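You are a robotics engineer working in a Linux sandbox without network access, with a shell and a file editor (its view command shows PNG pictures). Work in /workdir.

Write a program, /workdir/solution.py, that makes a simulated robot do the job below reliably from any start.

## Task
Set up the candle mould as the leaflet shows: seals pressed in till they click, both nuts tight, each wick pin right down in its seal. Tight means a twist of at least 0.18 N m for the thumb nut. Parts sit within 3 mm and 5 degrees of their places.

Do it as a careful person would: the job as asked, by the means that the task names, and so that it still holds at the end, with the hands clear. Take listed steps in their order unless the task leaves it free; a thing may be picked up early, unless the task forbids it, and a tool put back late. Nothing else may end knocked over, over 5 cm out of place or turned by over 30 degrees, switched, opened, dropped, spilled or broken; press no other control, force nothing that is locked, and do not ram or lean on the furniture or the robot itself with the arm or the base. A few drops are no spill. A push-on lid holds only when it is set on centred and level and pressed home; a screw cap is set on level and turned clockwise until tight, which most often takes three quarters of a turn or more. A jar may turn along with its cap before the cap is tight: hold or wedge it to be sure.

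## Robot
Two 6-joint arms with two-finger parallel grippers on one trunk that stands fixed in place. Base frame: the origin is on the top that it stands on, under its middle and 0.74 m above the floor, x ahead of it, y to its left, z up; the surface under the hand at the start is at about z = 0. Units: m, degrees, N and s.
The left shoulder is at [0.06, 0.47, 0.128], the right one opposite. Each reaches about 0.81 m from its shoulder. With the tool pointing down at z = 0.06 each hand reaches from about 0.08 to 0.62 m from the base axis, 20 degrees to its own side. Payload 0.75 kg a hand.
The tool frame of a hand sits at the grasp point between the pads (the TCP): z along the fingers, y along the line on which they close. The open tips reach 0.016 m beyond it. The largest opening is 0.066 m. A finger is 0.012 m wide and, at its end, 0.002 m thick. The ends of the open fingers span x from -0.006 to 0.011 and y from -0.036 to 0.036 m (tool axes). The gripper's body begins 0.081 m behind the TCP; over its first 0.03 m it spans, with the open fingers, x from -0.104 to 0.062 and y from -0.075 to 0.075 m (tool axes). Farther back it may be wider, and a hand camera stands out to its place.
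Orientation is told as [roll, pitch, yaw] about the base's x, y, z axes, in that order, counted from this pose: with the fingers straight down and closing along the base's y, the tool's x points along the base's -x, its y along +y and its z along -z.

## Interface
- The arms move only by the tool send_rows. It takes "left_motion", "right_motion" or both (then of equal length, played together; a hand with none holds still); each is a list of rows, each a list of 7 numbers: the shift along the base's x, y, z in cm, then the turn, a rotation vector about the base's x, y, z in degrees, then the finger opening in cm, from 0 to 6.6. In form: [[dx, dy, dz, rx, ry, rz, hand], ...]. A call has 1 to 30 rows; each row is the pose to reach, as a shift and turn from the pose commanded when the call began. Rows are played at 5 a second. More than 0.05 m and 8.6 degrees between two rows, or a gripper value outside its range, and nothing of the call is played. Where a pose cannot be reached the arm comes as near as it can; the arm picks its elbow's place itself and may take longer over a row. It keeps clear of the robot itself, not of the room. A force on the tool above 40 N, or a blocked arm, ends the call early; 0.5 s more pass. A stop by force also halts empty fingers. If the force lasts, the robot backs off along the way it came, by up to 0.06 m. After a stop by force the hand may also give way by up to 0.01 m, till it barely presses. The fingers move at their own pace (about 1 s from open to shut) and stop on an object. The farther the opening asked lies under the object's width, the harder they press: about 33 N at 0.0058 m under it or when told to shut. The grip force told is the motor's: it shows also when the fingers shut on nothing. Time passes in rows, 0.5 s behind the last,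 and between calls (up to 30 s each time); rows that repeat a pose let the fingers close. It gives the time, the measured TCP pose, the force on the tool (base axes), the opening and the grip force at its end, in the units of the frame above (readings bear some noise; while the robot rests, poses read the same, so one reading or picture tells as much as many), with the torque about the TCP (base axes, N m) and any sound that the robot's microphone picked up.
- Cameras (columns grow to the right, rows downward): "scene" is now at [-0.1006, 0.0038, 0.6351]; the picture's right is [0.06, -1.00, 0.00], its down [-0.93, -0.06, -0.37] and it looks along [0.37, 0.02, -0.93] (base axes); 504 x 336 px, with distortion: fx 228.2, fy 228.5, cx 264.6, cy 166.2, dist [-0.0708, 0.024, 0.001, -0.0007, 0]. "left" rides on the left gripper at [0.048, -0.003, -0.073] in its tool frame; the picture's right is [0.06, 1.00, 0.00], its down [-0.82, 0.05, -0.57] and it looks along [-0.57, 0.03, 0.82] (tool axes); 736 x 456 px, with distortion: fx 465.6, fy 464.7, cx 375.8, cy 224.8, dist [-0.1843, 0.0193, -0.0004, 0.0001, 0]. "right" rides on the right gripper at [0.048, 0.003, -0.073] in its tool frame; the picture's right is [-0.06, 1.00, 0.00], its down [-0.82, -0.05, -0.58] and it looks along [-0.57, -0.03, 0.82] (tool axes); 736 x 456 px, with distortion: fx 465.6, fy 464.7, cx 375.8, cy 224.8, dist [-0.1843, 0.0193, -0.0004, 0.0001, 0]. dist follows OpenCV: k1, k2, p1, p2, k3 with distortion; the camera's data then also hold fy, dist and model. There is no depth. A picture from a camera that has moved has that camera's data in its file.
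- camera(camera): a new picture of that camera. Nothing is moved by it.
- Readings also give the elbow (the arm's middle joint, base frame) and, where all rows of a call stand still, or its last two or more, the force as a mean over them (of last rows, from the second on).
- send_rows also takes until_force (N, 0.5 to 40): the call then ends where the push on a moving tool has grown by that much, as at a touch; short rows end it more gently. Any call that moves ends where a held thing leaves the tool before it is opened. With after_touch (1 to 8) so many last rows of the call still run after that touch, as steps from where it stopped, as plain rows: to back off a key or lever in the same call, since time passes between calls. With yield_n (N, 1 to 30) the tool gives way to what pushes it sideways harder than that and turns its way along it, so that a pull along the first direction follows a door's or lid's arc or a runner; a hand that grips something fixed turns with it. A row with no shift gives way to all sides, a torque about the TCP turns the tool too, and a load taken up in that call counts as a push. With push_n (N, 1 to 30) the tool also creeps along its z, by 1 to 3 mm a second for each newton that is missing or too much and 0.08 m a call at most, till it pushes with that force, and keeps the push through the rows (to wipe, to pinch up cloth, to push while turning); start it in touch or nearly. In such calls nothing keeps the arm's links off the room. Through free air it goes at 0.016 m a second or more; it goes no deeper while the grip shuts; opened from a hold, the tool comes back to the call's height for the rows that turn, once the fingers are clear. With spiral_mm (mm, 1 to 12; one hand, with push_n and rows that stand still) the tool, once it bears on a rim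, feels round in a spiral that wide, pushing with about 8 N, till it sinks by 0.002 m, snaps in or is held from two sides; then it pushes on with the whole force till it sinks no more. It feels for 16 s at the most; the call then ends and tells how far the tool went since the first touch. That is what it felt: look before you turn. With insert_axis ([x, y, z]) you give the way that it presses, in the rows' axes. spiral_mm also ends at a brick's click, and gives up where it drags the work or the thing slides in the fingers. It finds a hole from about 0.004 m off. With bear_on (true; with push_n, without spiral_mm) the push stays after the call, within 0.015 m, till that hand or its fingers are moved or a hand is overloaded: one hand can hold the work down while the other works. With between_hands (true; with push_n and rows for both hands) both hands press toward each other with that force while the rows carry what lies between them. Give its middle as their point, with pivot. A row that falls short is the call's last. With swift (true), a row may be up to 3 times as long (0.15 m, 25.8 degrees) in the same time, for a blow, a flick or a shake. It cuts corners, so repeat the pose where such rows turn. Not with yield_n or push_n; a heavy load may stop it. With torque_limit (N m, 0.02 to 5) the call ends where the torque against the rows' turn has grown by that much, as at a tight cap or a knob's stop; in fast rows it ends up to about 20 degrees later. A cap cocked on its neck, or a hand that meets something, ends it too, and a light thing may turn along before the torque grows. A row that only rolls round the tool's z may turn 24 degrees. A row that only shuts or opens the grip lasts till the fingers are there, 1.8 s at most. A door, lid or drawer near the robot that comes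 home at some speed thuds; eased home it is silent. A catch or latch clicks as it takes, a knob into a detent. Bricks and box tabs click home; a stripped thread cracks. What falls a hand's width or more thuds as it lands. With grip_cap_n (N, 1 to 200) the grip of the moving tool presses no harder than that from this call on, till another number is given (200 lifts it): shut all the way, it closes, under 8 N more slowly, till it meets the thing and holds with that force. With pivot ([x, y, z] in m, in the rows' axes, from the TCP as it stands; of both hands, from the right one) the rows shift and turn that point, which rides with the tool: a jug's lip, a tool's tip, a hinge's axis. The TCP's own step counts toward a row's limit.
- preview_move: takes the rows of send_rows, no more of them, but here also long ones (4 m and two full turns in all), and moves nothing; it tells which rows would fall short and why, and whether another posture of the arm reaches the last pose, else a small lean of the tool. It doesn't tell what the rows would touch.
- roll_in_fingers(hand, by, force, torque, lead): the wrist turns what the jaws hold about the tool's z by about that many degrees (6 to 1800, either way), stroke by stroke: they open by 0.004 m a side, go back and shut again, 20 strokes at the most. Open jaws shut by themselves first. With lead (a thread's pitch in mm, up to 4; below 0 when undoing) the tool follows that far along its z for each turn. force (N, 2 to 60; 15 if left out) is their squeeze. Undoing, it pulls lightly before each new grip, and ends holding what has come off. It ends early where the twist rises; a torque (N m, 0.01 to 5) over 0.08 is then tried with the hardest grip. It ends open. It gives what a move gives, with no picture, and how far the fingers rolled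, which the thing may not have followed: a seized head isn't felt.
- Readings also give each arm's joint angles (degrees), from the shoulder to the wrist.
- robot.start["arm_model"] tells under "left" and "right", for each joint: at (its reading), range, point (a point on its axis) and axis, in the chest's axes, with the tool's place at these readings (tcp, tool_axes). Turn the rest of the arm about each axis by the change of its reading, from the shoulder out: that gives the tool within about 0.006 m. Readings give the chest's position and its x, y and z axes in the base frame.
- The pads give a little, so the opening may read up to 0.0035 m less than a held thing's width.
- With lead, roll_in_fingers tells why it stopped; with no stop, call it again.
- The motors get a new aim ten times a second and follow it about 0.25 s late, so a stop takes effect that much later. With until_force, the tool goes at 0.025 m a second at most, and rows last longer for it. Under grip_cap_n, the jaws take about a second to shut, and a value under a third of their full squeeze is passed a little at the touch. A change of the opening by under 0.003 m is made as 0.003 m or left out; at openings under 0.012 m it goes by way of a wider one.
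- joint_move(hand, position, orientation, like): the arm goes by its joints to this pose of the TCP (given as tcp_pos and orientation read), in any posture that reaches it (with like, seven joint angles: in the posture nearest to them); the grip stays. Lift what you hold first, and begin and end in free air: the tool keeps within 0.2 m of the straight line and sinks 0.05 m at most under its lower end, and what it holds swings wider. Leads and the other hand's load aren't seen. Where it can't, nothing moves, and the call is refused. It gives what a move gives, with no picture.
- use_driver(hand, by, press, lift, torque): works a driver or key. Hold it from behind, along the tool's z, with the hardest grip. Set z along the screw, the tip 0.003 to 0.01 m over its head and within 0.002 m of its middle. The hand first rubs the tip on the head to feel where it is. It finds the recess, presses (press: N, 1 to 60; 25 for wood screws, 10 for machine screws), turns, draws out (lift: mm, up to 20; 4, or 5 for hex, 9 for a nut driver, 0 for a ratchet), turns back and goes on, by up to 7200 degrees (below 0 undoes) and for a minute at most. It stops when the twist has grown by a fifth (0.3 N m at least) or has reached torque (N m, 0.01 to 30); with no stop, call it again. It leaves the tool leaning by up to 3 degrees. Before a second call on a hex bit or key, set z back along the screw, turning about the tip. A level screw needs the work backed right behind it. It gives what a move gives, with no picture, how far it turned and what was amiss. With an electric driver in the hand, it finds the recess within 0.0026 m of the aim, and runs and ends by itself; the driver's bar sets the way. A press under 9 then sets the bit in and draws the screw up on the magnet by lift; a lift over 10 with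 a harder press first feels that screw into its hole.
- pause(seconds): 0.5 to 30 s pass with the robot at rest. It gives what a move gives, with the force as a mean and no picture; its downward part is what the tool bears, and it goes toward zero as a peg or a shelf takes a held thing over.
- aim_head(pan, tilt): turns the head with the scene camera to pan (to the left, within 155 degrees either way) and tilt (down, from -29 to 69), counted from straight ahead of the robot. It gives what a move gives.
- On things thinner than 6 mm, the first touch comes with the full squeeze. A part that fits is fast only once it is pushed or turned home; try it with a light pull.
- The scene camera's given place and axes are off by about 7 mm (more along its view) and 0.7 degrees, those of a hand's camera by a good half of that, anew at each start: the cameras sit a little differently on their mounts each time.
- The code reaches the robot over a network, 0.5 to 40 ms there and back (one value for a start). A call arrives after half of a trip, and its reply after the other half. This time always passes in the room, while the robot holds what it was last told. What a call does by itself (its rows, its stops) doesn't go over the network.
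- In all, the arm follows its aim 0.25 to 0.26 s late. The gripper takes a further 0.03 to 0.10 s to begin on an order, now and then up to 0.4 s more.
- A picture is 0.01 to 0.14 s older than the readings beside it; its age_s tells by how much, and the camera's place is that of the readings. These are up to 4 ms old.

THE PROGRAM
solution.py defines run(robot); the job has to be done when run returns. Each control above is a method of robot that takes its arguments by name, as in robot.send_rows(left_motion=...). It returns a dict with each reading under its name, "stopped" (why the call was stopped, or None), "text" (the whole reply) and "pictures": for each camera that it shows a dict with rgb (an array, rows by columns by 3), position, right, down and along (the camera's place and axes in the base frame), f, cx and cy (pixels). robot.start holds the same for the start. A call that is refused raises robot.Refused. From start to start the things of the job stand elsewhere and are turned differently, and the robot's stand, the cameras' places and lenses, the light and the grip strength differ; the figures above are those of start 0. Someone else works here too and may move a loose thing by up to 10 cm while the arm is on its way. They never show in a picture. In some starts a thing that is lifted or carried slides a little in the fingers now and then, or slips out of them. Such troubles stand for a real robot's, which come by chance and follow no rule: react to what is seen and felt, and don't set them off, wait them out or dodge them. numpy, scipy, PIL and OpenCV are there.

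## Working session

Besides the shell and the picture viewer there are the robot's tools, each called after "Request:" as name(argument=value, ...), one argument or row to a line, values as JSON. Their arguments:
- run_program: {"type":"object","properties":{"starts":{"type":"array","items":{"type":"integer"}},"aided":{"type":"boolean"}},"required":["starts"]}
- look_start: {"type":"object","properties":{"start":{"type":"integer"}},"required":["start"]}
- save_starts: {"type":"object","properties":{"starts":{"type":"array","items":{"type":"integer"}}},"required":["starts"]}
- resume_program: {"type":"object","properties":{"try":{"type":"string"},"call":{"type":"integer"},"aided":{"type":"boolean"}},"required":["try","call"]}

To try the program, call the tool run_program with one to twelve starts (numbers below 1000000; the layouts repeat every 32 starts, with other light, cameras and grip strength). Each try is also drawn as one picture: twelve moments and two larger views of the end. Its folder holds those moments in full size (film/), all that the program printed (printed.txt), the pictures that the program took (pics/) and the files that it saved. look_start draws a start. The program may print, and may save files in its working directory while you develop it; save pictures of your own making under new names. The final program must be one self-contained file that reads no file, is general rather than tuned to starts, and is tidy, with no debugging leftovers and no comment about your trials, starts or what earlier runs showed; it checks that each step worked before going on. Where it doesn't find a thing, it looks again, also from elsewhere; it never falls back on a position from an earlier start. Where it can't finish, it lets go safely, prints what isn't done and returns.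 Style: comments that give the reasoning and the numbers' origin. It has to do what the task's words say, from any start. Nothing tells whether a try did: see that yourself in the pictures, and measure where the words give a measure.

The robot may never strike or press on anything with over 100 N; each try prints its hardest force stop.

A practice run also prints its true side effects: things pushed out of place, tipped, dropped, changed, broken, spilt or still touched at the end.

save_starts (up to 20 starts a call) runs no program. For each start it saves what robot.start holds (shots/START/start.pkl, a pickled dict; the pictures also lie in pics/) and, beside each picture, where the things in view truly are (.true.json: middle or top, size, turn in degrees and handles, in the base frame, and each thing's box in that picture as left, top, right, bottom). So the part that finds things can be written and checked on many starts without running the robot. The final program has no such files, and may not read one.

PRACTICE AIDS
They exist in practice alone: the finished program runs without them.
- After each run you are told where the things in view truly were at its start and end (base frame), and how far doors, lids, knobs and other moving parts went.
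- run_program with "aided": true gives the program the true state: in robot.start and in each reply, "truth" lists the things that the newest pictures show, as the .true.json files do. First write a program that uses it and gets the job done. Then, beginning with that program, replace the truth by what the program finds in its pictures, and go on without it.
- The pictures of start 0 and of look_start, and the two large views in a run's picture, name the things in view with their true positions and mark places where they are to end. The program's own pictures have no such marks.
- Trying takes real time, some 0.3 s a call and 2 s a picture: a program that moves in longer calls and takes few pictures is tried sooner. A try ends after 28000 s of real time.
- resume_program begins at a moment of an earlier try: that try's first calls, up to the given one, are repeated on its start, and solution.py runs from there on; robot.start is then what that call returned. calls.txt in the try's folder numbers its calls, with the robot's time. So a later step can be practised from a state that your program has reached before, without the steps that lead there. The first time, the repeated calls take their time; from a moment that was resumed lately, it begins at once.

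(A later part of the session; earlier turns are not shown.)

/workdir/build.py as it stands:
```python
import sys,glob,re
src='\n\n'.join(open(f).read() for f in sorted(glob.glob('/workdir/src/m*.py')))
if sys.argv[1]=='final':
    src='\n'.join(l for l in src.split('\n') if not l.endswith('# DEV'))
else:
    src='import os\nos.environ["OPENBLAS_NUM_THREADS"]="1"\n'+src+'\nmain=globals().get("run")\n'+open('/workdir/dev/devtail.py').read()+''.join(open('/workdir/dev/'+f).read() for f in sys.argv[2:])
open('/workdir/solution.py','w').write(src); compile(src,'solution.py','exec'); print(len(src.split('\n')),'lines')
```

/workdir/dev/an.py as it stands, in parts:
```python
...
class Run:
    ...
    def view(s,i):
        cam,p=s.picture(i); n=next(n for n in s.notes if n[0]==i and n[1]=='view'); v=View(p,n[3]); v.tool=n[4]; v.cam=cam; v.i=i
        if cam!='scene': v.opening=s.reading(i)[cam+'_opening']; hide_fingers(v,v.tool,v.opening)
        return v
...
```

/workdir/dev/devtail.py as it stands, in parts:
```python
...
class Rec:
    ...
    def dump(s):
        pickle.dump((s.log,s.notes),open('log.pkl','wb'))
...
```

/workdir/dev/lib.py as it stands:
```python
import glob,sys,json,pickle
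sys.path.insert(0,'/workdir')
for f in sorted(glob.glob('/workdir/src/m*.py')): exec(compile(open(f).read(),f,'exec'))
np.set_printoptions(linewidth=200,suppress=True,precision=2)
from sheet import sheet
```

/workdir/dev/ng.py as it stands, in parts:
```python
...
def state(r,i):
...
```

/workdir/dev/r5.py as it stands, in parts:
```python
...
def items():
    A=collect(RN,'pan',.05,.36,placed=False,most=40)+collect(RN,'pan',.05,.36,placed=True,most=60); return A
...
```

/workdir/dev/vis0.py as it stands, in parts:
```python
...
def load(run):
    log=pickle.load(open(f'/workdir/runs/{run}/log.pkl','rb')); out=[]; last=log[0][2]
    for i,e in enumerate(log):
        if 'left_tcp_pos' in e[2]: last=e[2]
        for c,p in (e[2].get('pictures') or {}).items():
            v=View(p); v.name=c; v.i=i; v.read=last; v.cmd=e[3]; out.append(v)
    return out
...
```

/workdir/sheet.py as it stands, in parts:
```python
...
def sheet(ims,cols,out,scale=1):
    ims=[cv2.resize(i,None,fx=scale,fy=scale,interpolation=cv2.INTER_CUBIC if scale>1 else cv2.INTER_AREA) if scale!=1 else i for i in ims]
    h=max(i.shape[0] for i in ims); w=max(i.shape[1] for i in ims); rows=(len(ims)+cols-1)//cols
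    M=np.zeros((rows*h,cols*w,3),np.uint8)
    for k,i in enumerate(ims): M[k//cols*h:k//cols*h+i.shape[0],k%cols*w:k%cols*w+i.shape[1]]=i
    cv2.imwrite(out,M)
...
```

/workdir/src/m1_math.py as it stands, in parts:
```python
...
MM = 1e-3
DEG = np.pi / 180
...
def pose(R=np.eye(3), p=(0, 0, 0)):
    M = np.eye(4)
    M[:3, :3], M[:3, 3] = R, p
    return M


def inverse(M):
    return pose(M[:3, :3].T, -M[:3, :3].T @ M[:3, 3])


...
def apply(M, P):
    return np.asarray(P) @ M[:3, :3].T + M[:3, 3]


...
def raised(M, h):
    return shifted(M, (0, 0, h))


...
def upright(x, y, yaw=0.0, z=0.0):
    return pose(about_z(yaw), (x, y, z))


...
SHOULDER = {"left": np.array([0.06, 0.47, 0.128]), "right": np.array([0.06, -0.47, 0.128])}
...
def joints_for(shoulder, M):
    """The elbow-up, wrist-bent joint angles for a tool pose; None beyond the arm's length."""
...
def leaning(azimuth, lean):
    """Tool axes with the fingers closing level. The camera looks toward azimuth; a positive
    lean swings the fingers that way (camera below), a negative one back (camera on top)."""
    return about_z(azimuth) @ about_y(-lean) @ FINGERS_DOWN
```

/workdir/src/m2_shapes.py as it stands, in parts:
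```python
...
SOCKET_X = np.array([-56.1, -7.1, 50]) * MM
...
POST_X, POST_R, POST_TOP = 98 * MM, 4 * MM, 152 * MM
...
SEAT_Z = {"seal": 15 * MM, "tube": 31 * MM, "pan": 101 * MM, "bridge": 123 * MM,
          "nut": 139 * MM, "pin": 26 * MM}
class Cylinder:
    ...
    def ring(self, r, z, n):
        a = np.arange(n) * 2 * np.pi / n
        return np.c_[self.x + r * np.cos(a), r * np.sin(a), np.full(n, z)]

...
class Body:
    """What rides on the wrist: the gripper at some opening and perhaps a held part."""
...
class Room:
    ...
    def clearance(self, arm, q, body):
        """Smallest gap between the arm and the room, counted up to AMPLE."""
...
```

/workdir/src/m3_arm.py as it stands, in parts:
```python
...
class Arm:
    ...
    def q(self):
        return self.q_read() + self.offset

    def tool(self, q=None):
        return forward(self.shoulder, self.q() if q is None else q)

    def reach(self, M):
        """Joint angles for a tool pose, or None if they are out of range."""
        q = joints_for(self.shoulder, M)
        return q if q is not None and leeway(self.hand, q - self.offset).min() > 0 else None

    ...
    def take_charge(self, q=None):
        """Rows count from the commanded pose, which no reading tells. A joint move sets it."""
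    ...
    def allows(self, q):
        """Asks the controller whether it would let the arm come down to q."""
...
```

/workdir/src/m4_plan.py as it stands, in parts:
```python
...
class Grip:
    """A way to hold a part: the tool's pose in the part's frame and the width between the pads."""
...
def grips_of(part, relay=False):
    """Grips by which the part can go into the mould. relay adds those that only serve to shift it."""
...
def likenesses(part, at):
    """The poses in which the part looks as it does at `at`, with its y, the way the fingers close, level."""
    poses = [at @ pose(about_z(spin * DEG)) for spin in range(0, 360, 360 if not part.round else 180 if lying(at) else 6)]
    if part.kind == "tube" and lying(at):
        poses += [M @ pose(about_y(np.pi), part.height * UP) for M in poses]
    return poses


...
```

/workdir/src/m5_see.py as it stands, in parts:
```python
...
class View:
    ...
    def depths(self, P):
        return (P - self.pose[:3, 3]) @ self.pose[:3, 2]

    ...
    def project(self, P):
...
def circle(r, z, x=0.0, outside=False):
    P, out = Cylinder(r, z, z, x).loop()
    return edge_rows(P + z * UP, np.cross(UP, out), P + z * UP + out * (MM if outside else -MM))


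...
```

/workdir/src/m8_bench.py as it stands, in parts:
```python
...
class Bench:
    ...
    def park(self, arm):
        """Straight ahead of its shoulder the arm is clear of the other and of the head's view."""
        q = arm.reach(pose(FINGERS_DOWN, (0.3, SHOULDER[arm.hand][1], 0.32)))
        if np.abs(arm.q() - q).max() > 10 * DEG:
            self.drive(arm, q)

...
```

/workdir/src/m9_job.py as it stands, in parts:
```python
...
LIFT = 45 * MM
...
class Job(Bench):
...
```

View /workdir/v/a.png

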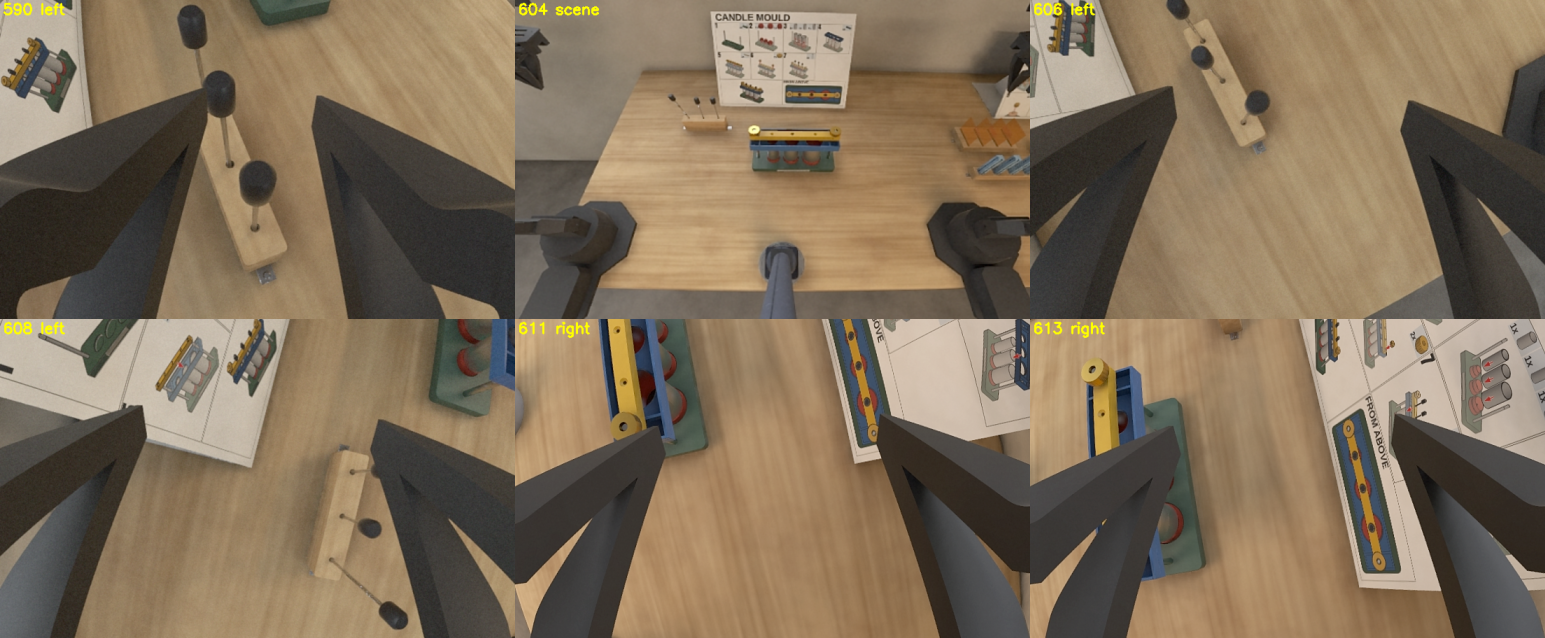

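```bash
cd /workdir/dev; cat > q7.py <<'EOF'
from an import *
r=Run('042_start124')
f=[n for n in r.notes if n[1]=='find' and n[0]==606][0]
B=[at for name,at in f[4] if name=='block'][0]; print(B[:3,3])
ims=[]
for i in (590,606,608):
    v=r.view(i); im=v.rgb[:,:,::-1].copy(); S=3
    im=cv2.resize(im,None,fx=S,fy=S,interpolation=cv2.INTER_CUBIC)
    for z,c in ((0,(255,0,0)),(38,(0,255,0)),(45,(0,0,255))):
        P=apply(B,np.array([(-68,-15,z),(68,-15,z),(68,15,z),(-68,15,z)])*MM); uv=(v.project(P)+.5)*S-.5
        cv2.polylines(im,[np.int32(uv)],True,c,1)
        for x in(-45,0,45):
            u=(v.project(apply(B,np.array([x,0,z])*MM))+.5)*S; cv2.circle(im,np.int32(u).tolist(),3,c,-1)
    c=np.int32(v.project(apply(B,(0,0,.03)))*S); x0,y0=max(c[0]-300,0),max(c[1]-400,0); ims.append(cv2.resize(im[y0:y0+800,x0:x0+600],(600,800)))
cv2.imwrite('/workdir/v/a.png',np.hstack(ims))
EOF
python3 q7.py
cat > q8.py <<'EOF'
from ng import *
def show(job,part):
    room=job.room(part)
    for arm in job.arms:
        for g in grips_of(part,True):
            best=None
            for spun in likenesses(part,part.pose):
                lo=arm.reach(spun@g.pose); hi=None if lo is None else arm.reach(raised(spun@g.pose,LIFT))
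                if hi is None: continue
                c=room.clearance(arm,lo,Body(g.wide)); s=room.clearance(arm,lo+(hi-lo)*12/45,Body(g.wide))
                if best is None or min(c*2.7,s)>best[0]: best=(min(c*2.7,s),c,s,(lo/DEG).round(0))
            print('  ',arm.hand,g.lean,None if best is None else '%.1f %.1f %s'%(best[1]/MM,best[2]/MM,best[3]))
r=Run('042_start128'); job,j=state(r,112)
p=job.kit[1]; print(p.name,p.pose[:3,3]); show(job,p)
r=Run('042_start125'); job,j=state(r,360); B=job.base.pose
for p in job.kit:
    if p.kind in('seal','tube'): p.pose=B@upright(SOCKET_X[p.size],0,0,SEAT_Z[p.kind]); p.placed=True
    if p.kind in('pan','bridge'): p.pose=B@upright(0,0,0,SEAT_Z[p.kind]); p.placed=True
N=[p for p in job.kit if p.kind=='nut']; N.sort(key=lambda p:p.pose[1,3]); N[0].pose=B@upright(POST_X,0,0,.14); N[0].placed=True
print(N[1].pose[:3,3]); show(job,N[1])
pickle.dump(None,open('/tmp/x','wb'))
EOF
python3 q8.py
```

```text
[0.44 0.24 0.  ]
medium seal [ 0.    0.34 -0.  ]
   left -50 -4.7 -0.8 [-75.   7. 144. -25.  76. -16.]
   left -40 -7.8 -1.0 [-76.  -3. 148. -26.  69. -23.]
   left -30 -10.3 -9.0 [-74. -17. 156. -28.  61. -38.]
   left -20 None
   left -10 None
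   left 0 None
   left 10 None
   left 20 None
   left 30 -10.3 -9.0 [-76. -18. 156. -29.  62. 141.]
   left 40 -7.8 -1.0 [-76.  -4. 149. -26.  70. 157.]
   left 50 -4.7 -0.8 [-75.   6. 144. -26.  76. 163.]
   left 60 None
   right -50 None
   right -40 None
   right -30 None
   right -20 None
   right -10 None
   right 0 None
   right 10 None
   right 20 None
   right 30 None
   right 40 None
   right 50 None
   right 60 None
[ 0.39  0.01 -0.  ]
   left -30 1.3 2.0 [-44.  45.  65. -32.  68. -86.]
   left -20 -6.9 -6.6 [ -47.   44.   65.  -21.   66. -100.]
   left -10 2.5 2.9 [-51.  55.  42.  -9.  88. -62.]
   left 0 -6.8 -6.8 [-55.  49.  52.   0.  79. -85.]
   left 10 -6.4 -9.1 [-58.  47.  57.  10.  74. -79.]
   left 20 -6.0 -6.1 [-48.  55.  42. -19.  89. 110.]
   left 30 -3.5 -6.2 [-44.  43.  69. -32.  64.  89.]
   right -30 -6.4 -13.0 [ 50.  37.  81.  27.  39. 129.]
   right -20 -4.5 -4.5 [49. 53. 48. 21. 78. 93.]
   right -10 -4.4 -5.7 [52. 54. 44. 11. 81. 99.]
   right 0 None
   right 10 -6.4 -9.0 [58. 48. 54. -6. 70. 42.]
   right 20 -2.9 -2.5 [ 49.  53.  47.  21.  78. -87.]
   right 30 -8.0 -8.5 [ 46.  56.  44.  31.  82. -97.]
```

View /workdir/v/a.png

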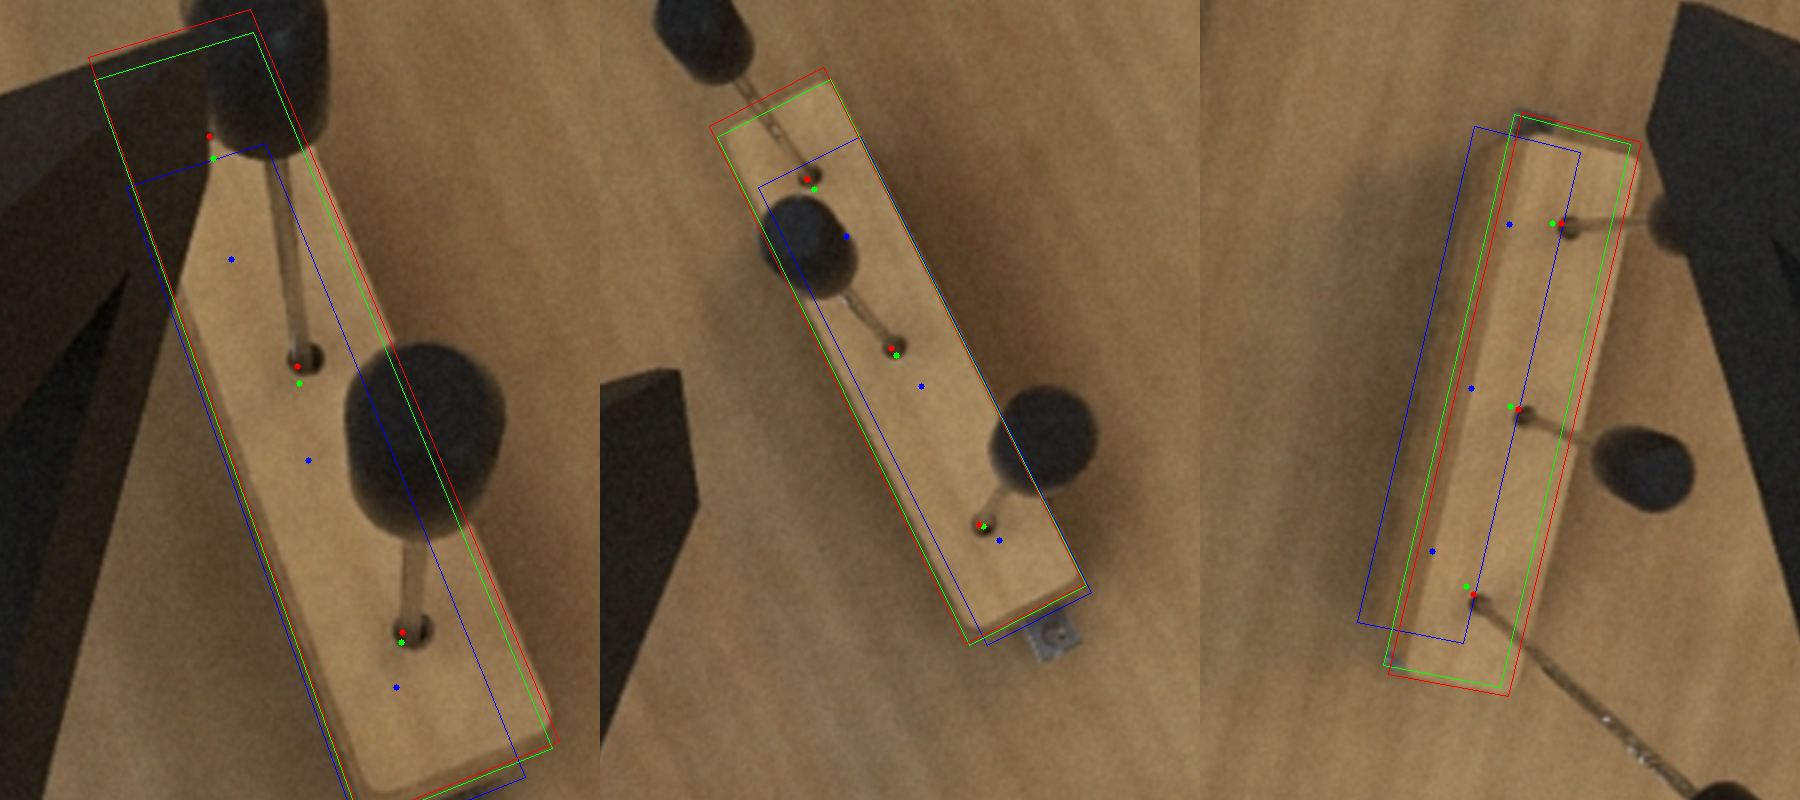

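```bash
cd /workdir/dev; grep -n "POLE\|def arm_balls" -A0 ../src/*.py | head; grep -n "def arm_balls" -B12 -A22 ../src/m6_eyes.py; grep -n "def leeway" -B12 -A10 ../src/m1_math.py; cat > q9.py <<'EOF'
from ng import *
r=Run('042_start128'); job,j=state(r,112)
I=[i for i,e in enumerate(r.log) if e[2].get('pictures') and 38<i<60]; print(I)
ims=[]
for i in I:
    try: v=r.view(i)
    except StopIteration: continue
    im=(255*(v.rgb[:,:,::-1]/255.)**.6).astype(np.uint8).copy(); S=1 if v.cam!='scene' else 736/504
    im=cv2.resize(im,None,fx=S,fy=S)[:456,:736]
    for sh in SHOULDER.values():
        for rr,z,c in((.11,.025,(0,0,255)),(.11,0,(0,255,0))):
            P=Cylinder(rr,0,0).ring(rr,z,60)+(*sh[:2],0); P=P[v.depths(P)>.05]
            for u in v.project(P)*S: cv2.circle(im,np.int32(u).tolist(),1,c,-1)
    cv2.putText(im,str(i),(4,20),0,.7,(0,255,255),2); ims.append(cv2.resize(im,(736,456)))
sheet(ims,3,'/workdir/v/a.png',.85)
EOF
python3 q9.py
```

```text
../src/m6_eyes.py:36:def arm_balls(arm):
--
../src/m6_eyes.py:44:POLE = np.linspace((-0.01, 0, 0.01, 0.04), (-0.09, 0, 0.55, 0.025), 25)
--
../src/m8_bench.py:84:        view.block_balls(np.vstack([POLE] + [arm_balls(a)[:10 if a is arm else None] for a in self.arms]))
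--
../src/m8_bench.py:94:        view.block_balls(np.vstack([POLE] + [arm_balls(arm) for arm in self.arms]))
24-            rows.append(edge_rows(a + t[:, None] * (b - a), b - a, c.mean(0)))
25-    return np.vstack(rows)
26-
27-
28-def hide_fingers(view, tool, opening):
29-    for c, side in zip(finger_corners(opening), (1, -1)):
30-        uv = view.project(apply(tool, c))
31-        # Behind the outer edge the finger's carriage runs on to the picture's border.
32-        view.block(np.vstack([uv[:-1], uv[-1] + (0, -12), uv[-1] + (900 * side, -100), (uv[0, 0] + 900 * side, 2000),
33-                              uv[0] + 5 * (uv[0] - uv[1])]), grow=5)
34-
35-
36:def arm_balls(arm):
37-    """The arm and its gripper as overlapping balls; the first ten are its foot."""
38-    points, _, tool = skeleton(arm.shoulder, arm.q())
39-    chain = [(points[0] * (1, 1, 0.1), 0.1), (points[0], 0.06), (points[2], 0.06), (points[4], 0.045),
40-             (apply(tool, (-0.015, 0, -0.1)), 0.095), (tool[:3, 3], 0.04)]
41-    return np.vstack([np.linspace(np.r_[a, r], np.r_[b, s], 10) for (a, r), (b, s) in zip(chain, chain[1:])])
42-
43-
44-POLE = np.linspace((-0.01, 0, 0.01, 0.04), (-0.09, 0, 0.55, 0.025), 25)
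45-
46-
47-class Sighting:
48-    """The base as fitted in one picture of a hand camera."""
49-
50-    def __init__(self, arm, q_read, in_camera, fit):
51-        self.arm, self.q_read, self.in_camera, self.support = arm, q_read, in_camera, fit.support
52-        # What the model of the arm leaves unexplained is about 0.3 mm and 0.06 degrees.
53-        jitter = np.diag([0.3 * MM] * 3 + [0.06 * DEG] * 3) ** 2
54-        self.information = np.linalg.inv(np.linalg.inv(fit.information + np.eye(6)) + jitter)
55-        self.misfit = 0.0
56-
57-
58-def carry_twist(M):
173-    if abs(c) > 1:
174-        return None
175-    bend = np.arccos(c)
176-    waist = np.arctan2(d[1], d[0])
177-    lift = (np.arctan2(np.hypot(d[0], d[1]), d[2]) - crook
178-            - np.arctan2(FOREARM * np.sin(bend), upper + FOREARM * c))
179-    elbow = bend + crook
180-    W = (about_z(waist) @ about_y(lift + elbow)).T @ M[:3, :3]
181-    return np.array([waist, lift, elbow, np.arctan2(W[1, 2], W[0, 2]),
182-                     np.arccos(np.clip(W[2, 2], -1, 1)), np.arctan2(W[2, 1], -W[2, 0])])
183-
184-
185:def leeway(hand, q):
186-    """How far each joint is from the nearer end of its range."""
187-    q = q if hand == "left" else q * (-1, 1, 1, -1, 1, -1)
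188-    return np.minimum(q - JOINT_RANGE[:, 0], JOINT_RANGE[:, 1] - q)
189-
190-
191-def leaning(azimuth, lean):
192-    """Tool axes with the fingers closing level. The camera looks toward azimuth; a positive
193-    lean swings the fingers that way (camera below), a negative one back (camera on top)."""
194-    return about_z(azimuth) @ about_y(-lean) @ FINGERS_DOWN
[39, 41, 44, 46, 48, 52, 55, 58]
```

View /workdir/v/a.png

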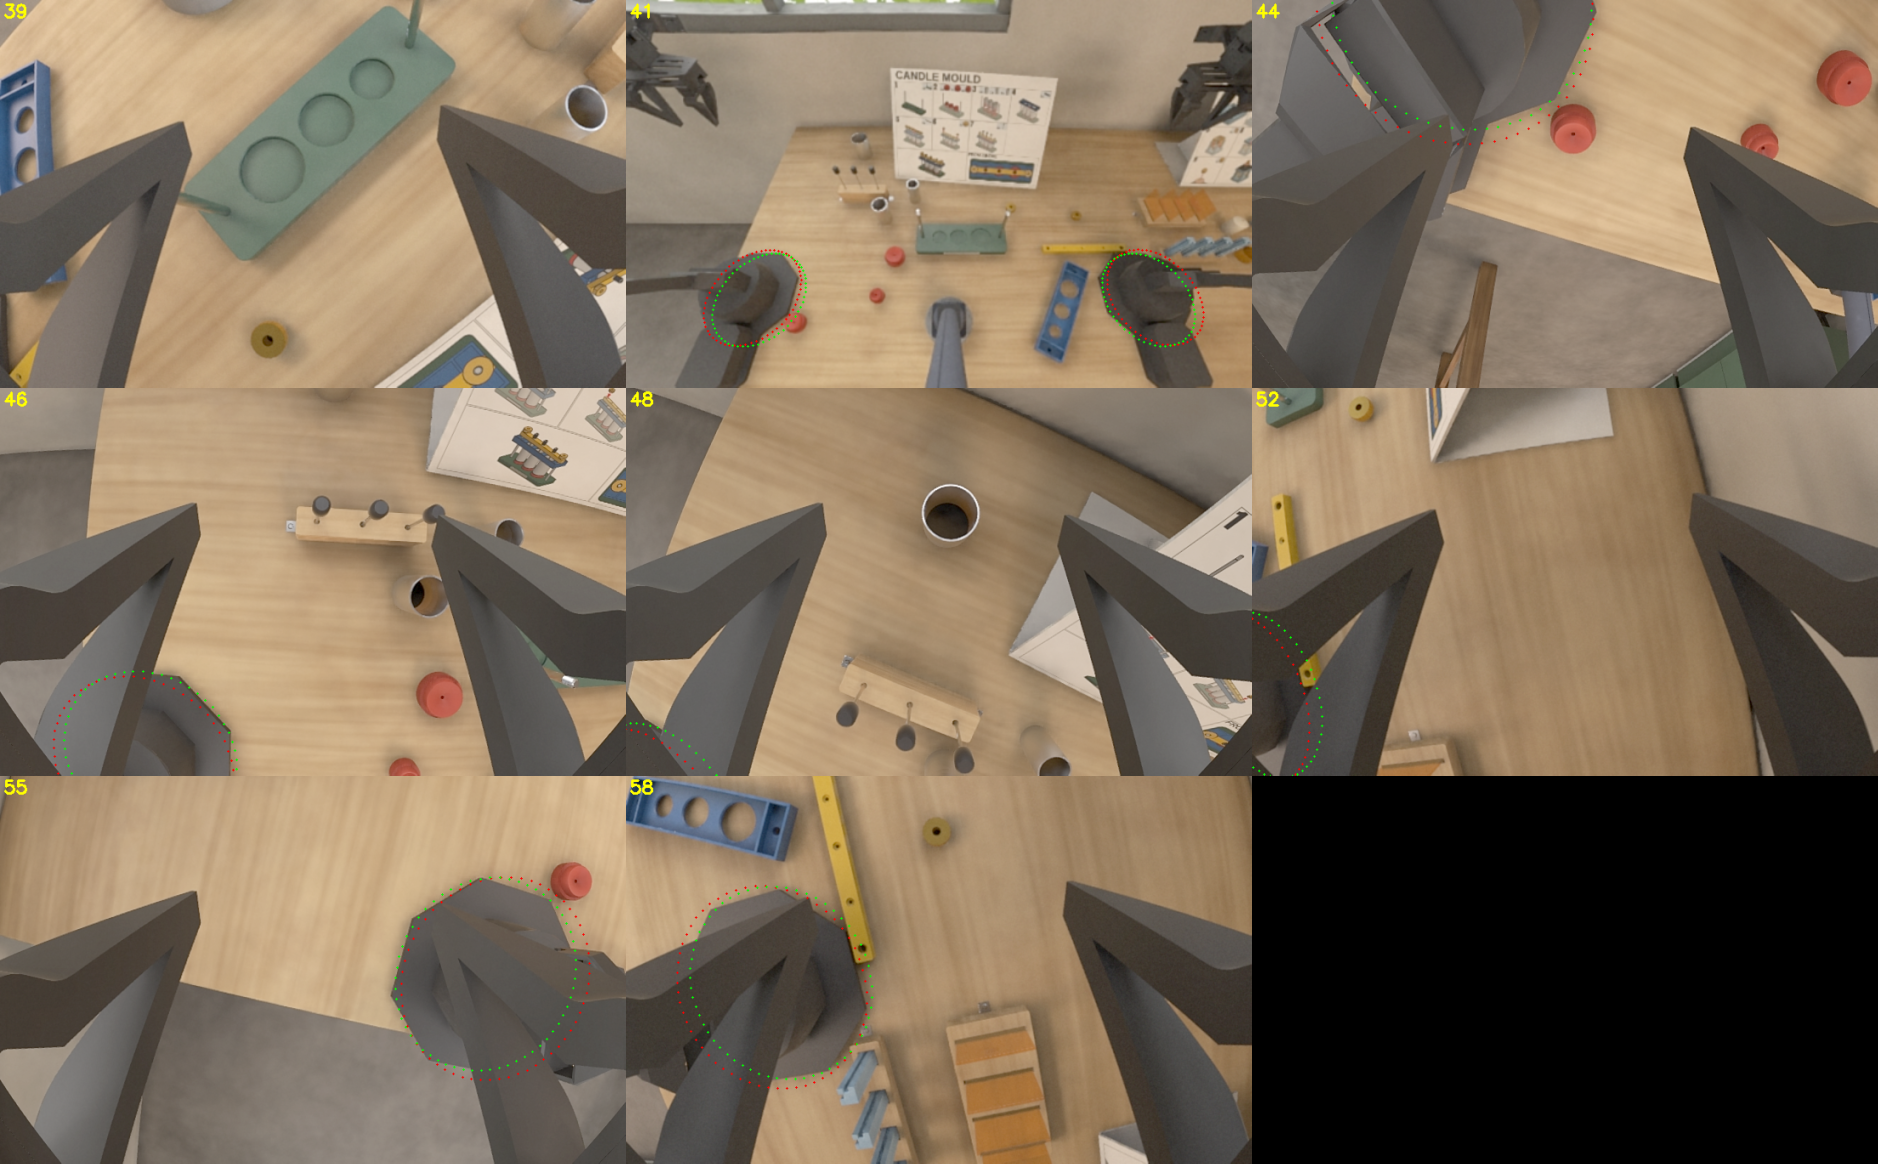

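```bash
cd /workdir/dev; grep -n "JOINT_RANGE" ../src/m1_math.py | head -2; python3 - <<'EOF'
import pickle
s=pickle.load(open('/workdir/shots/0/start.pkl','rb'))
for h in('left','right'):
    print([ (j['range']) for j in s['arm_model'][h]['joints']] if 'joints' in s['arm_model'][h] else s['arm_model'][h])
EOF
cat > q10.py <<'EOF'
from ng import *
r=Run('042_start128'); job,j=state(r,112)
part=job.kit[1]; room=job.room(part); arm=job.arms[0]
for lean in (-80,-70,-60,-50,-40,40,50,60,70):
    g=Grip((0,0,24.5),0,lean,2*part.r-4.6*MM,0)
    for spun in likenesses(part,part.pose):
        lo=arm.reach(spun@g.pose); hi=None if lo is None else arm.reach(raised(spun@g.pose,LIFT))
        if hi is None: continue
        body=Body(g.wide); tool=arm.tool(lo); local=apply(inverse(tool),room.centres.T).T
        d=body.planes[:,:3]@local+body.planes[:,3:]; D=np.array([p.max(0) for p in np.split(d,body.starts[1:])])-room.radii
        k,b=np.unravel_index(D.argmin(),D.shape)
        print(lean,(lo/DEG).round(0),'c %.1f'%(room.clearance(arm,lo,body)/MM),'piece',k,'%.1f'%(D.min()/MM),(room.centres[:,b]*1000).round(0),room.radii[b],'floor %.1f'%(apply(tool,body.corners)[:,2].min()/MM))
EOF
python3 q10.py; cat feas.py | head -50
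```

```text
141:JOINT_RANGE = np.array([(-75.5, 62), (-62, 66), (33, 157), (-125, 125), (16, 120), (-167, 167)]) * DEG
188:    return np.minimum(q - JOINT_RANGE[:, 0], JOINT_RANGE[:, 1] - q)
{'at': [51.46, 14.4, 0.0, 67.15, 0.03, 99.31, 51.22], 'range': [[-175.0, 175.0], [-104.0, 70.0], [0.0, 0.0], [2.0, 178.0], [-175.0, 175.0], [-105.0, 126.0], [-175.0, 175.0]], 'point': [[0.06, 0.47, -0.048], [0.06, 0.47, 0.0], [0.06, 0.47, 0.0], [0.1424, 0.3665, 0.2758], [0.2657, 0.2118, 0.3052], [0.3273, 0.1344, 0.3199], [0.3263, 0.1356, 0.2152]], 'axis': [[0.0, 0.0, -1.0], [0.7822, 0.6231, 0.0], [0.0, 0.0, 0.0], [0.7822, 0.6231, 0.0], [-0.6163, 0.7737, -0.147], [0.7822, 0.623, -0.0005], [0.0097, -0.0114, 0.9999]], 'slides': [False, False, False, False, False, False, False], 'tcp': [0.3255, 0.1367, 0.1202], 'tool_axes': [[-1.0, 0.0035, 0.009], [0.0036, 0.9999, 0.0114], [-0.0089, 0.0114, -0.9999]]}
{'at': [0.1, -3.95, 0.0, 91.82, -0.12, 92.97, -0.14], 'range': [[-175.0, 175.0], [-104.0, 70.0], [0.0, 0.0], [2.0, 178.0], [-175.0, 175.0], [-105.0, 126.0], [-175.0, 175.0]], 'point': [[0.06, -0.47, -0.048], [0.06, -0.47, 0.0], [0.06, -0.47, 0.0], [0.0988, -0.4699, 0.3034], [0.2986, -0.4696, 0.3109], [0.3985, -0.4694, 0.3146], [0.397, -0.4697, 0.2098]], 'axis': [[0.0, 0.0, 1.0], [-0.0017, 1.0, 0.0], [0.0, 0.0, 0.0], [-0.0017, 1.0, 0.0], [0.9993, 0.0017, 0.0372], [-0.0016, 1.0, -0.0021], [-0.0146, -0.0021, -0.9999]], 'slides': [False, False, False, False, False, False, False], 'tcp': [0.3957, -0.4699, 0.1149], 'tool_axes': [[-0.9999, -0.0032, 0.0138], [-0.0032, 1.0, -0.0021], [-0.0138, -0.0021, -0.9999]]}
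-80 [-41.  30. 151. -41.  79.   1.] c -63.4 piece 4 -21.8 [ 60. 470.  60.] 0.075 floor -63.4
-80 [-36.  30. 154. -42.  77.   3.] c -63.4 piece 4 -28.6 [ 60. 470.  60.] 0.075 floor -63.4
-80 [-74.  33. 132. -25.  94.  -7.] c -63.4 piece 0 -3.5 [ 22. 367.  25.] 0.005 floor -63.4
-80 [-70.  32. 134. -28.  92.  -6.] c -63.4 piece 0 -4.4 [ 22. 367.  25.] 0.005 floor -63.4
-80 [-66.  32. 136. -30.  91.  -6.] c -63.4 piece 0 -6.3 [ 36. 363.  25.] 0.005 floor -63.4
-80 [-62.  31. 138. -32.  89.  -6.] c -63.4 piece 2 -10.0 [ 49. 361.  25.] 0.005 floor -63.4
-80 [-58.  31. 141. -34.  87.  -5.] c -63.4 piece 2 -14.9 [ 64. 360.  25.] 0.005 floor -63.4
-80 [-54.  30. 143. -35.  85.  -4.] c -63.4 piece 4 -16.5 [105. 369.  25.] 0.005 floor -63.4
-80 [-50.  30. 146. -37.  83.  -3.] c -63.4 piece 4 -16.0 [105. 369.  25.] 0.005 floor -63.4
-80 [-45.  30. 148. -39.  81.  -1.] c -63.4 piece 4 -16.5 [ 60. 470.  60.] 0.075 floor -63.4
-70 [-42.  19. 154. -41.  75.  -5.] c -42.1 piece 4 -21.8 [ 60. 470.  60.] 0.075 floor -42.1
-70 [-75.  25. 135. -25.  88.  -9.] c -42.1 piece 0 -3.6 [ 22. 367.  25.] 0.005 floor -42.1
-70 [-71.  24. 137. -27.  87.  -9.] c -42.1 piece 0 -4.5 [ 22. 367.  25.] 0.005 floor -42.1
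-70 [-67.  23. 139. -29.  85.  -9.] c -42.1 piece 0 -6.1 [ 36. 363.  25.] 0.005 floor -42.1
-70 [-63.  22. 141. -31.  84.  -9.] c -42.1 piece 2 -9.5 [ 49. 361.  25.] 0.005 floor -42.1
-70 [-59.  22. 144. -33.  82.  -8.] c -42.1 piece 2 -14.2 [ 49. 361.  25.] 0.005 floor -42.1
-70 [-55.  21. 146. -35.  80.  -8.] c -42.1 piece 2 -13.5 [ 64. 360.  25.] 0.005 floor -42.1
-70 [-51.  20. 149. -37.  78.  -7.] c -42.1 piece 4 -12.6 [ 60. 470.  60.] 0.075 floor -42.1
-70 [-47.  20. 152. -39.  77.  -6.] c -42.1 piece 4 -16.5 [ 60. 470.  60.] 0.075 floor -42.1
-60 [-76.  16. 138. -24.  83. -12.] c -18.7 piece 0 -3.8 [ 22. 367.  25.] 0.005 floor -18.7
-60 [-72.  16. 140. -26.  81. -12.] c -18.7 piece 0 -4.6 [ 22. 367.  25.] 0.005 floor -18.7
-60 [-69.  15. 142. -28.  80. -12.] c -18.7 piece 0 -5.7 [ 36. 363.  25.] 0.005 floor -18.7
-60 [-65.  14. 145. -31.  78. -13.] c -18.7 piece 2 -8.6 [ 49. 361.  25.] 0.005 floor -18.7
-60 [-61.  12. 147. -33.  77. -13.] c -18.7 piece 2 -10.2 [ 49. 361.  25.] 0.005 floor -18.7
-60 [-58.  11. 149. -35.  75. -13.] c -18.7 piece 2 -10.6 [ 49. 361.  25.] 0.005 floor -18.7
-60 [-54.  10. 152. -37.  74. -12.] c -18.7 piece 4 -12.6 [ 60. 470.  60.] 0.075 floor -18.7
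-60 [-50.   9. 154. -39.  72. -12.] c -18.7 piece 4 -16.5 [ 60. 470.  60.] 0.075 floor -18.7
-50 [-75.   7. 144. -25.  76. -16.] c -4.7 piece 0 -4.7 [ 22. 367.  25.] 0.005 floor 5.9
-50 [-72.   6. 145. -27.  75. -17.] c -5.6 piece 0 -5.6 [ 22. 367.  25.] 0.005 floor 5.9
-50 [-68.   5. 147. -30.  73. -18.] c -10.1 piece 4 -10.1 [ 60. 470.  60.] 0.075 floor 5.9
-50 [-65.   3. 150. -32.  72. -18.] c -9.4 piece 4 -9.4 [ 60. 470.  60.] 0.075 floor 5.9
-50 [-61.   2. 152. -34.  71. -19.] c -10.3 piece 4 -10.3 [ 60. 470.  60.] 0.075 floor 5.9
-50 [-58.   0. 154. -36.  69. -19.] c -12.6 piece 4 -12.6 [ 60. 470.  60.] 0.075 floor 5.9
-50 [-54.  -2. 157. -38.  68. -20.] c -16.5 piece 4 -16.5 [ 60. 470.  60.] 0.075 floor 5.9
-40 [-76.  -3. 148. -26.  69. -23.] c -7.8 piece 4 -7.8 [ 60. 470.  60.] 0.075 floor 14.2
-40 [-73.  -4. 150. -28.  68. -24.] c -10.1 piece 4 -10.1 [ 60. 470.  60.] 0.075 floor 14.2
-40 [-70.  -6. 152. -30.  67. -26.] c -9.4 piece 4 -9.4 [ 60. 470.  60.] 0.075 floor 14.2
-40 [-67.  -8. 154. -32.  66. -27.] c -10.3 piece 4 -10.3 [ 60. 470.  60.] 0.075 floor 14.2
-40 [-64. -10. 156. -34.  65. -28.] c -12.6 piece 4 -12.6 [ 60. 470.  60.] 0.075 floor 14.2
40 [-76.  -4. 149. -26.  70. 157.] c -7.8 piece 4 -7.8 [ 60. 470.  60.] 0.075 floor 14.2
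40 [-73.  -6. 151. -28.  69. 155.] c -10.1 piece 4 -10.1 [ 60. 470.  60.] 0.075 floor 14.2
40 [-70.  -7. 153. -30.  68. 154.] c -9.4 piece 4 -9.4 [ 60. 470.  60.] 0.075 floor 14.2
40 [-68.  -9. 155. -32.  67. 152.] c -10.3 piece 4 -10.3 [ 60. 470.  60.] 0.075 floor 14.2
40 [-65. -11. 157. -34.  66. 150.] c -12.6 piece 4 -12.6 [ 60. 470.  60.] 0.075 floor 14.2
50 [-75.   6. 144. -26.  76. 163.] c -4.7 piece 1 -4.7 [ 22. 367.  25.] 0.005 floor 14.4
50 [-72.   5. 146. -28.  75. 163.] c -5.6 piece 1 -5.6 [ 22. 367.  25.] 0.005 floor 14.4
50 [-69.   3. 148. -30.  74. 162.] c -10.1 piece 4 -10.1 [ 60. 470.  60.] 0.075 floor 14.4
50 [-65.   2. 150. -32.  73. 161.] c -9.4 piece 4 -9.4 [ 60. 470.  60.] 0.075 floor 14.4
50 [-62.   0. 152. -34.  71. 160.] c -10.3 piece 4 -10.3 [ 60. 470.  60.] 0.075 floor 14.4
50 [-59.  -1. 155. -36.  70. 160.] c -12.6 piece 4 -12.6 [ 60. 470.  60.] 0.075 floor 14.4
from lib import *
import time
def seat(base,kind,i):
    x=SOCKET_X[i] if kind in('seal','tube','pin') else (i*2-1)*POST_X if kind=='nut' else 0
    return base.pose@upright(x,0,0,SEAT_Z[kind])
PINCH=np.array([2.5,0,10])*MM
def grasp(z,lean,az=0,x=0):
    R=leaning(az,lean); return pose(R,np.array([x,0,z])-R@PINCH)
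for bx,by in[(.305,-.03),(.305,.07),(.205,-.03),(.205,.07)]:
    base=Part('base',at=upright(bx,by,-90*DEG)); leaf=Part('leaflet',at=pose(about_z(-90*DEG)@about_x(-35*DEG),(bx+.18,by,0))); parts=[base,leaf]
    print('base',bx,by)
    for kind,n,z,w,leans in[('seal',3,23,None,range(-50,41,10)),('tube',3,62,None,range(-50,41,10)),('pan',1,11,58,range(-40,41,10)),('bridge',1,8,18,range(-40,41,10)),('nut',2,8,28,[0]),('pin',3,122,14,range(-80,41,10))]:
        for i in range(n):
            p=Part(kind,i); S=seat(base,kind,i); room=Room(parts); wd=w*MM if w else 2*p.r-(4.6*MM if kind=='seal' else 0); body=Body(min(OPEN,wd+8*MM)); out=''
            up={'seal':20,'tube':25,'pan':60,'bridge':40,'nut':25,'pin':125}[kind]*MM
            for hand in('left','right'):
                row=[]
                for lean in leans:
                    best=-9
                    for az in (range(0,360,5) if p.round else (0,180)):
                        M=S@grasp(z*MM,lean*DEG,az*DEG); q=reach(hand,M)
                        if q is None or reach(hand,raised(M,up)) is None: continue
                        best=max(best,room.clearance(hand,q,body,.02)/MM)
                    row.append(' .' if best<0 else '%2d'%best)
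                out+=' | '+' '.join(row)
            print('  %-6s %d'%(kind,i),out); p.pose=S; parts.append(p)
```

```bash
cd /workdir/dev; sed -n 112,142p ../src/m1_math.py; cat > x18.py <<'EOF'

def main(robot):
    job=Job(robot)
    for arm in job.arms: arm.take_charge()
    for arm in job.arms: job.park(arm)
    def ask(arm,g):
        g=np.array(g,float)*DEG
        if arm.hand=='right': g=g*(-1,1,1,-1,1,-1)
        arm.allows(g); e=robot.log[-1]; t=[v for k,v in e[2].items() if 'short' in k]
        print(arm.hand,(g/DEG).round(0),(arm.tool(g)[:3,3]*1000).round(0),t[0][:150] if t else 'ok')
    L,R=job.arms
    for arm in (L,R):
      for q1 in(-74,-78,-85,-100,-120,-140):
        ask(arm,(q1,10,100,0,70,0))
    for q1 in(-80,-90,-100,-116):
        for lean in(-45,-30,-20,0):
            M=pose(leaning(q1*DEG,0),(-0.003,.341,.0325))
            for az in range(0,360,6):
                g=Grip((0,0,24.5),az,lean,.04,0); q=joints_for(L.shoulder,upright(-.003,.341)@g.pose)
                if q is not None and abs(q[0]/DEG-q1)<2.5 and abs(q[5])<90*DEG and q[2]<170*DEG: ask(L,q/DEG); break
    for q3 in(155,160,165,170): ask(L,(0,-20,q3,0,60,0))
    for q1 in(60,70,90): ask(L,(q1,10,100,0,70,0))
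    for q5 in(15,5,-10,121,125): ask(L,(0,10,100,0,q5,0))
EOF
cd ..; python3 build.py dev x18.py
```

```text
def tilt_of(M):
    return np.arccos(np.clip(M[2, 2], -1, 1))


def lying(M):
    return bool(abs(M[2, 2]) < 0.5)


def norm(v):
    return float(np.linalg.norm(v))


def wrap(a):
    return (a + np.pi) % (2 * np.pi) - np.pi


# ---------------------------------------------------------------------------
# Arm geometry, read off robot.start["arm_model"]
# ---------------------------------------------------------------------------

FINGERS_DOWN = np.diag([-1.0, 1.0, -1.0])
SHOULDER = {"left": np.array([0.06, 0.47, 0.128]), "right": np.array([0.06, -0.47, 0.128])}
UPPER_ARM = np.array([0.05955, 0, 0.3])
FOREARM, HAND = 0.3, 0.1997
# The joints turn about z, y, y, z, y, z. These are the left arm's ranges as planned with; the
# right arm's mirror them. preview_move refuses the waist beyond 77 degrees inward and 64
# outward. The elbow is kept from straightening and the wrist bent one way, off their
# singular poses.
JOINT_RANGE = np.array([(-75.5, 62), (-62, 66), (33, 157), (-125, 125), (16, 120), (-167, 167)]) * DEG

2490 lines
```

Request:
run_program(
  starts=[0],
)

```text
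start 0: the program ran to its end; ended at 7 s after 40 calls; force stops 0; side effects: none; picture: runs/043_start0/film.png
truly, at the start (base frame, m): small mould tube middle [0.332, 0.099, 0.038], turned -56.0 degrees; medium mould tube middle [0.269, 0.177, 0.038], turned 49.0 degrees; large mould tube middle [0.505, 0.273, 0.038], turned 147.0 degrees; pouring pan middle [0.03, -0.262, 0.011], turned -29.0 degrees; wick bridge middle [0.176, -0.35, 0.008], turned -90.0 degrees; wick pin middle [0.336, 0.284, 0.072], turned -90.0 degrees; wick pin middle [0.336, 0.24, 0.072], turned -90.0 degrees; wick pin middle [0.336, 0.194, 0.072], turned -90.0 degrees; small seal middle [0.06, 0.167, 0.014], turned 89.0 degrees; medium seal middle [-0.003, 0.341, 0.014], turned -164.0 degrees; large seal middle [0.156, 0.136, 0.014], turned -25.0 degrees; thumb nut middle [0.299, -0.17, 0.008], turned 157.0 degrees; thumb nut middle [0.275, -0.352, 0.008], turned 80.0 degrees; amber pane middle [0.285, -0.56, 0.044], turned 0.0 degrees; amber pane middle [0.285, -0.608, 0.044], turned 0.0 degrees; mould leaflet middle [0.484, -0.054, 0.133], turned -95.0 degrees
truly, at the end (base frame, m): small mould tube middle [0.332, 0.099, 0.038], turned -56.0 degrees; medium mould tube middle [0.269, 0.177, 0.038], turned 49.0 degrees; large mould tube middle [0.505, 0.273, 0.038], turned 147.0 degrees; pouring pan middle [0.03, -0.262, 0.011], turned -29.0 degrees; wick bridge middle [0.176, -0.35, 0.008], turned -90.0 degrees; wick pin middle [0.336, 0.284, 0.072], turned -90.0 degrees; wick pin middle [0.336, 0.24, 0.072], turned -90.0 degrees; wick pin middle [0.336, 0.194, 0.072], turned -90.0 degrees; small seal middle [0.06, 0.167, 0.014], turned 89.0 degrees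; medium seal middle [-0.003, 0.341, 0.014], turned -164.0 degrees; large seal middle [0.156, 0.136, 0.014], turned -25.0 degrees; thumb nut middle [0.299, -0.17, 0.008], turned 157.0 degrees; thumb nut middle [0.275, -0.352, 0.008], turned 80.0 degrees; amber pane middle [0.285, -0.56, 0.044], turned 0.0 degrees; amber pane middle [0.285, -0.608, 0.044], turned 0.0 degrees; grooved post middle [0.155, -0.561, 0.055], turned 90.0 degrees
: the arm would meet the robot's body; short by 0.024 m and 4.0 degrees; no clear posture reaches the last pose from here)
left [-118.   11.  133.    1.   81.    1.] [ -7. 335.  28.] row 4, 5, 6, 7, 8, 9 (row 4: the arm would meet the robot's body; short by 0.089 m and 18.0 degrees; no clear posture reaches the last pose from here)
left [-118.   -1.  140.    1.   71.    2.] [ -6. 336.  30.] row 4, 5, 6, 7, 8, 9 (row 4: the arm would meet the robot's body; short by 0.087 m and 18.0 degrees; no clear posture reaches the last pose from here)
left [-117.  -10.  146.    1.   64.    2.] [ -6. 337.  31.] row 4, 5, 6, 7, 8, 9 (row 4: the arm would meet the robot's body; short by 0.086 m and 18.0 degrees; no clear posture reaches the last pose from here)
left [-117.  -28.  157.    0.   51.   87.] [ -5. 342.  33.] row 4, 5, 6, 7, 8, 9 (row 4: the arm would meet the robot's body; short by 0.085 m and 29.0 degrees; no clear posture reaches the last pose from here)
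left [  0. -20. 155.   0.  60.   0.] [174. 470.  25.] row 9 (row 9: the arm would meet the robot's body; short by 0.014 m and 1.0 degrees; no clear posture reaches the last pose from here)
left [  0. -20. 160.   0.  60.   0.] [138. 470.  13.] row 9 (row 9: the arm would meet the robot's body; short by 0.056 m and 3.0 degrees; no clear posture reaches the last pose from here)
left [  0. -20. 165.   0.  60.   0.] [101. 470.   4.] row 9 (row 9: the arm would meet the robot's body; short by 0.096 m and 5.0 degrees; no clear posture reaches the last pose from here)
left [  0. -20. 170.   0.  60.   0.] [ 64. 470.  -2.] row 8, 9 (row 8: the arm would meet the robot's body; short by 0.019 m and 1.0 degrees; no clear posture reaches the last pose from here)
left [ 60.  10. 100.   0.  70.   0.] [256. 810. 111.] ok
left [ 70.  10. 100.   0.  70.   0.] [194. 839. 111.] row 5, 6, 7, 8, 9 (row 5: the arm would meet the robot's body; short by 0.024 m and 5.0 degrees; no clear posture reaches the last pose from here; it 
left [ 90.  10. 100.   0.  70.   0.] [ 60. 863. 111.] row 4, 5, 6, 7, 8, 9 (row 4: the arm would meet the robot's body; short by 0.033 m and 7.0 degrees; no clear posture reaches the last pose from here)
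left [  0.  10. 100.   0.  15.   0.] [616. 470. 196.] ok
left [  0.  10. 100.   0.   5.   0.] [634. 470. 226.] ok
left [  0.  10. 100.   0. -10.   0.] [649. 470. 276.] ok
left [  0.  10. 100.   0. 121.   0.] [297. 470. 185.] ok
left [  0.  10. 100.   0. 125.   0.] [289. 470. 196.] ok
real 31 cpu 1 calls 41
```

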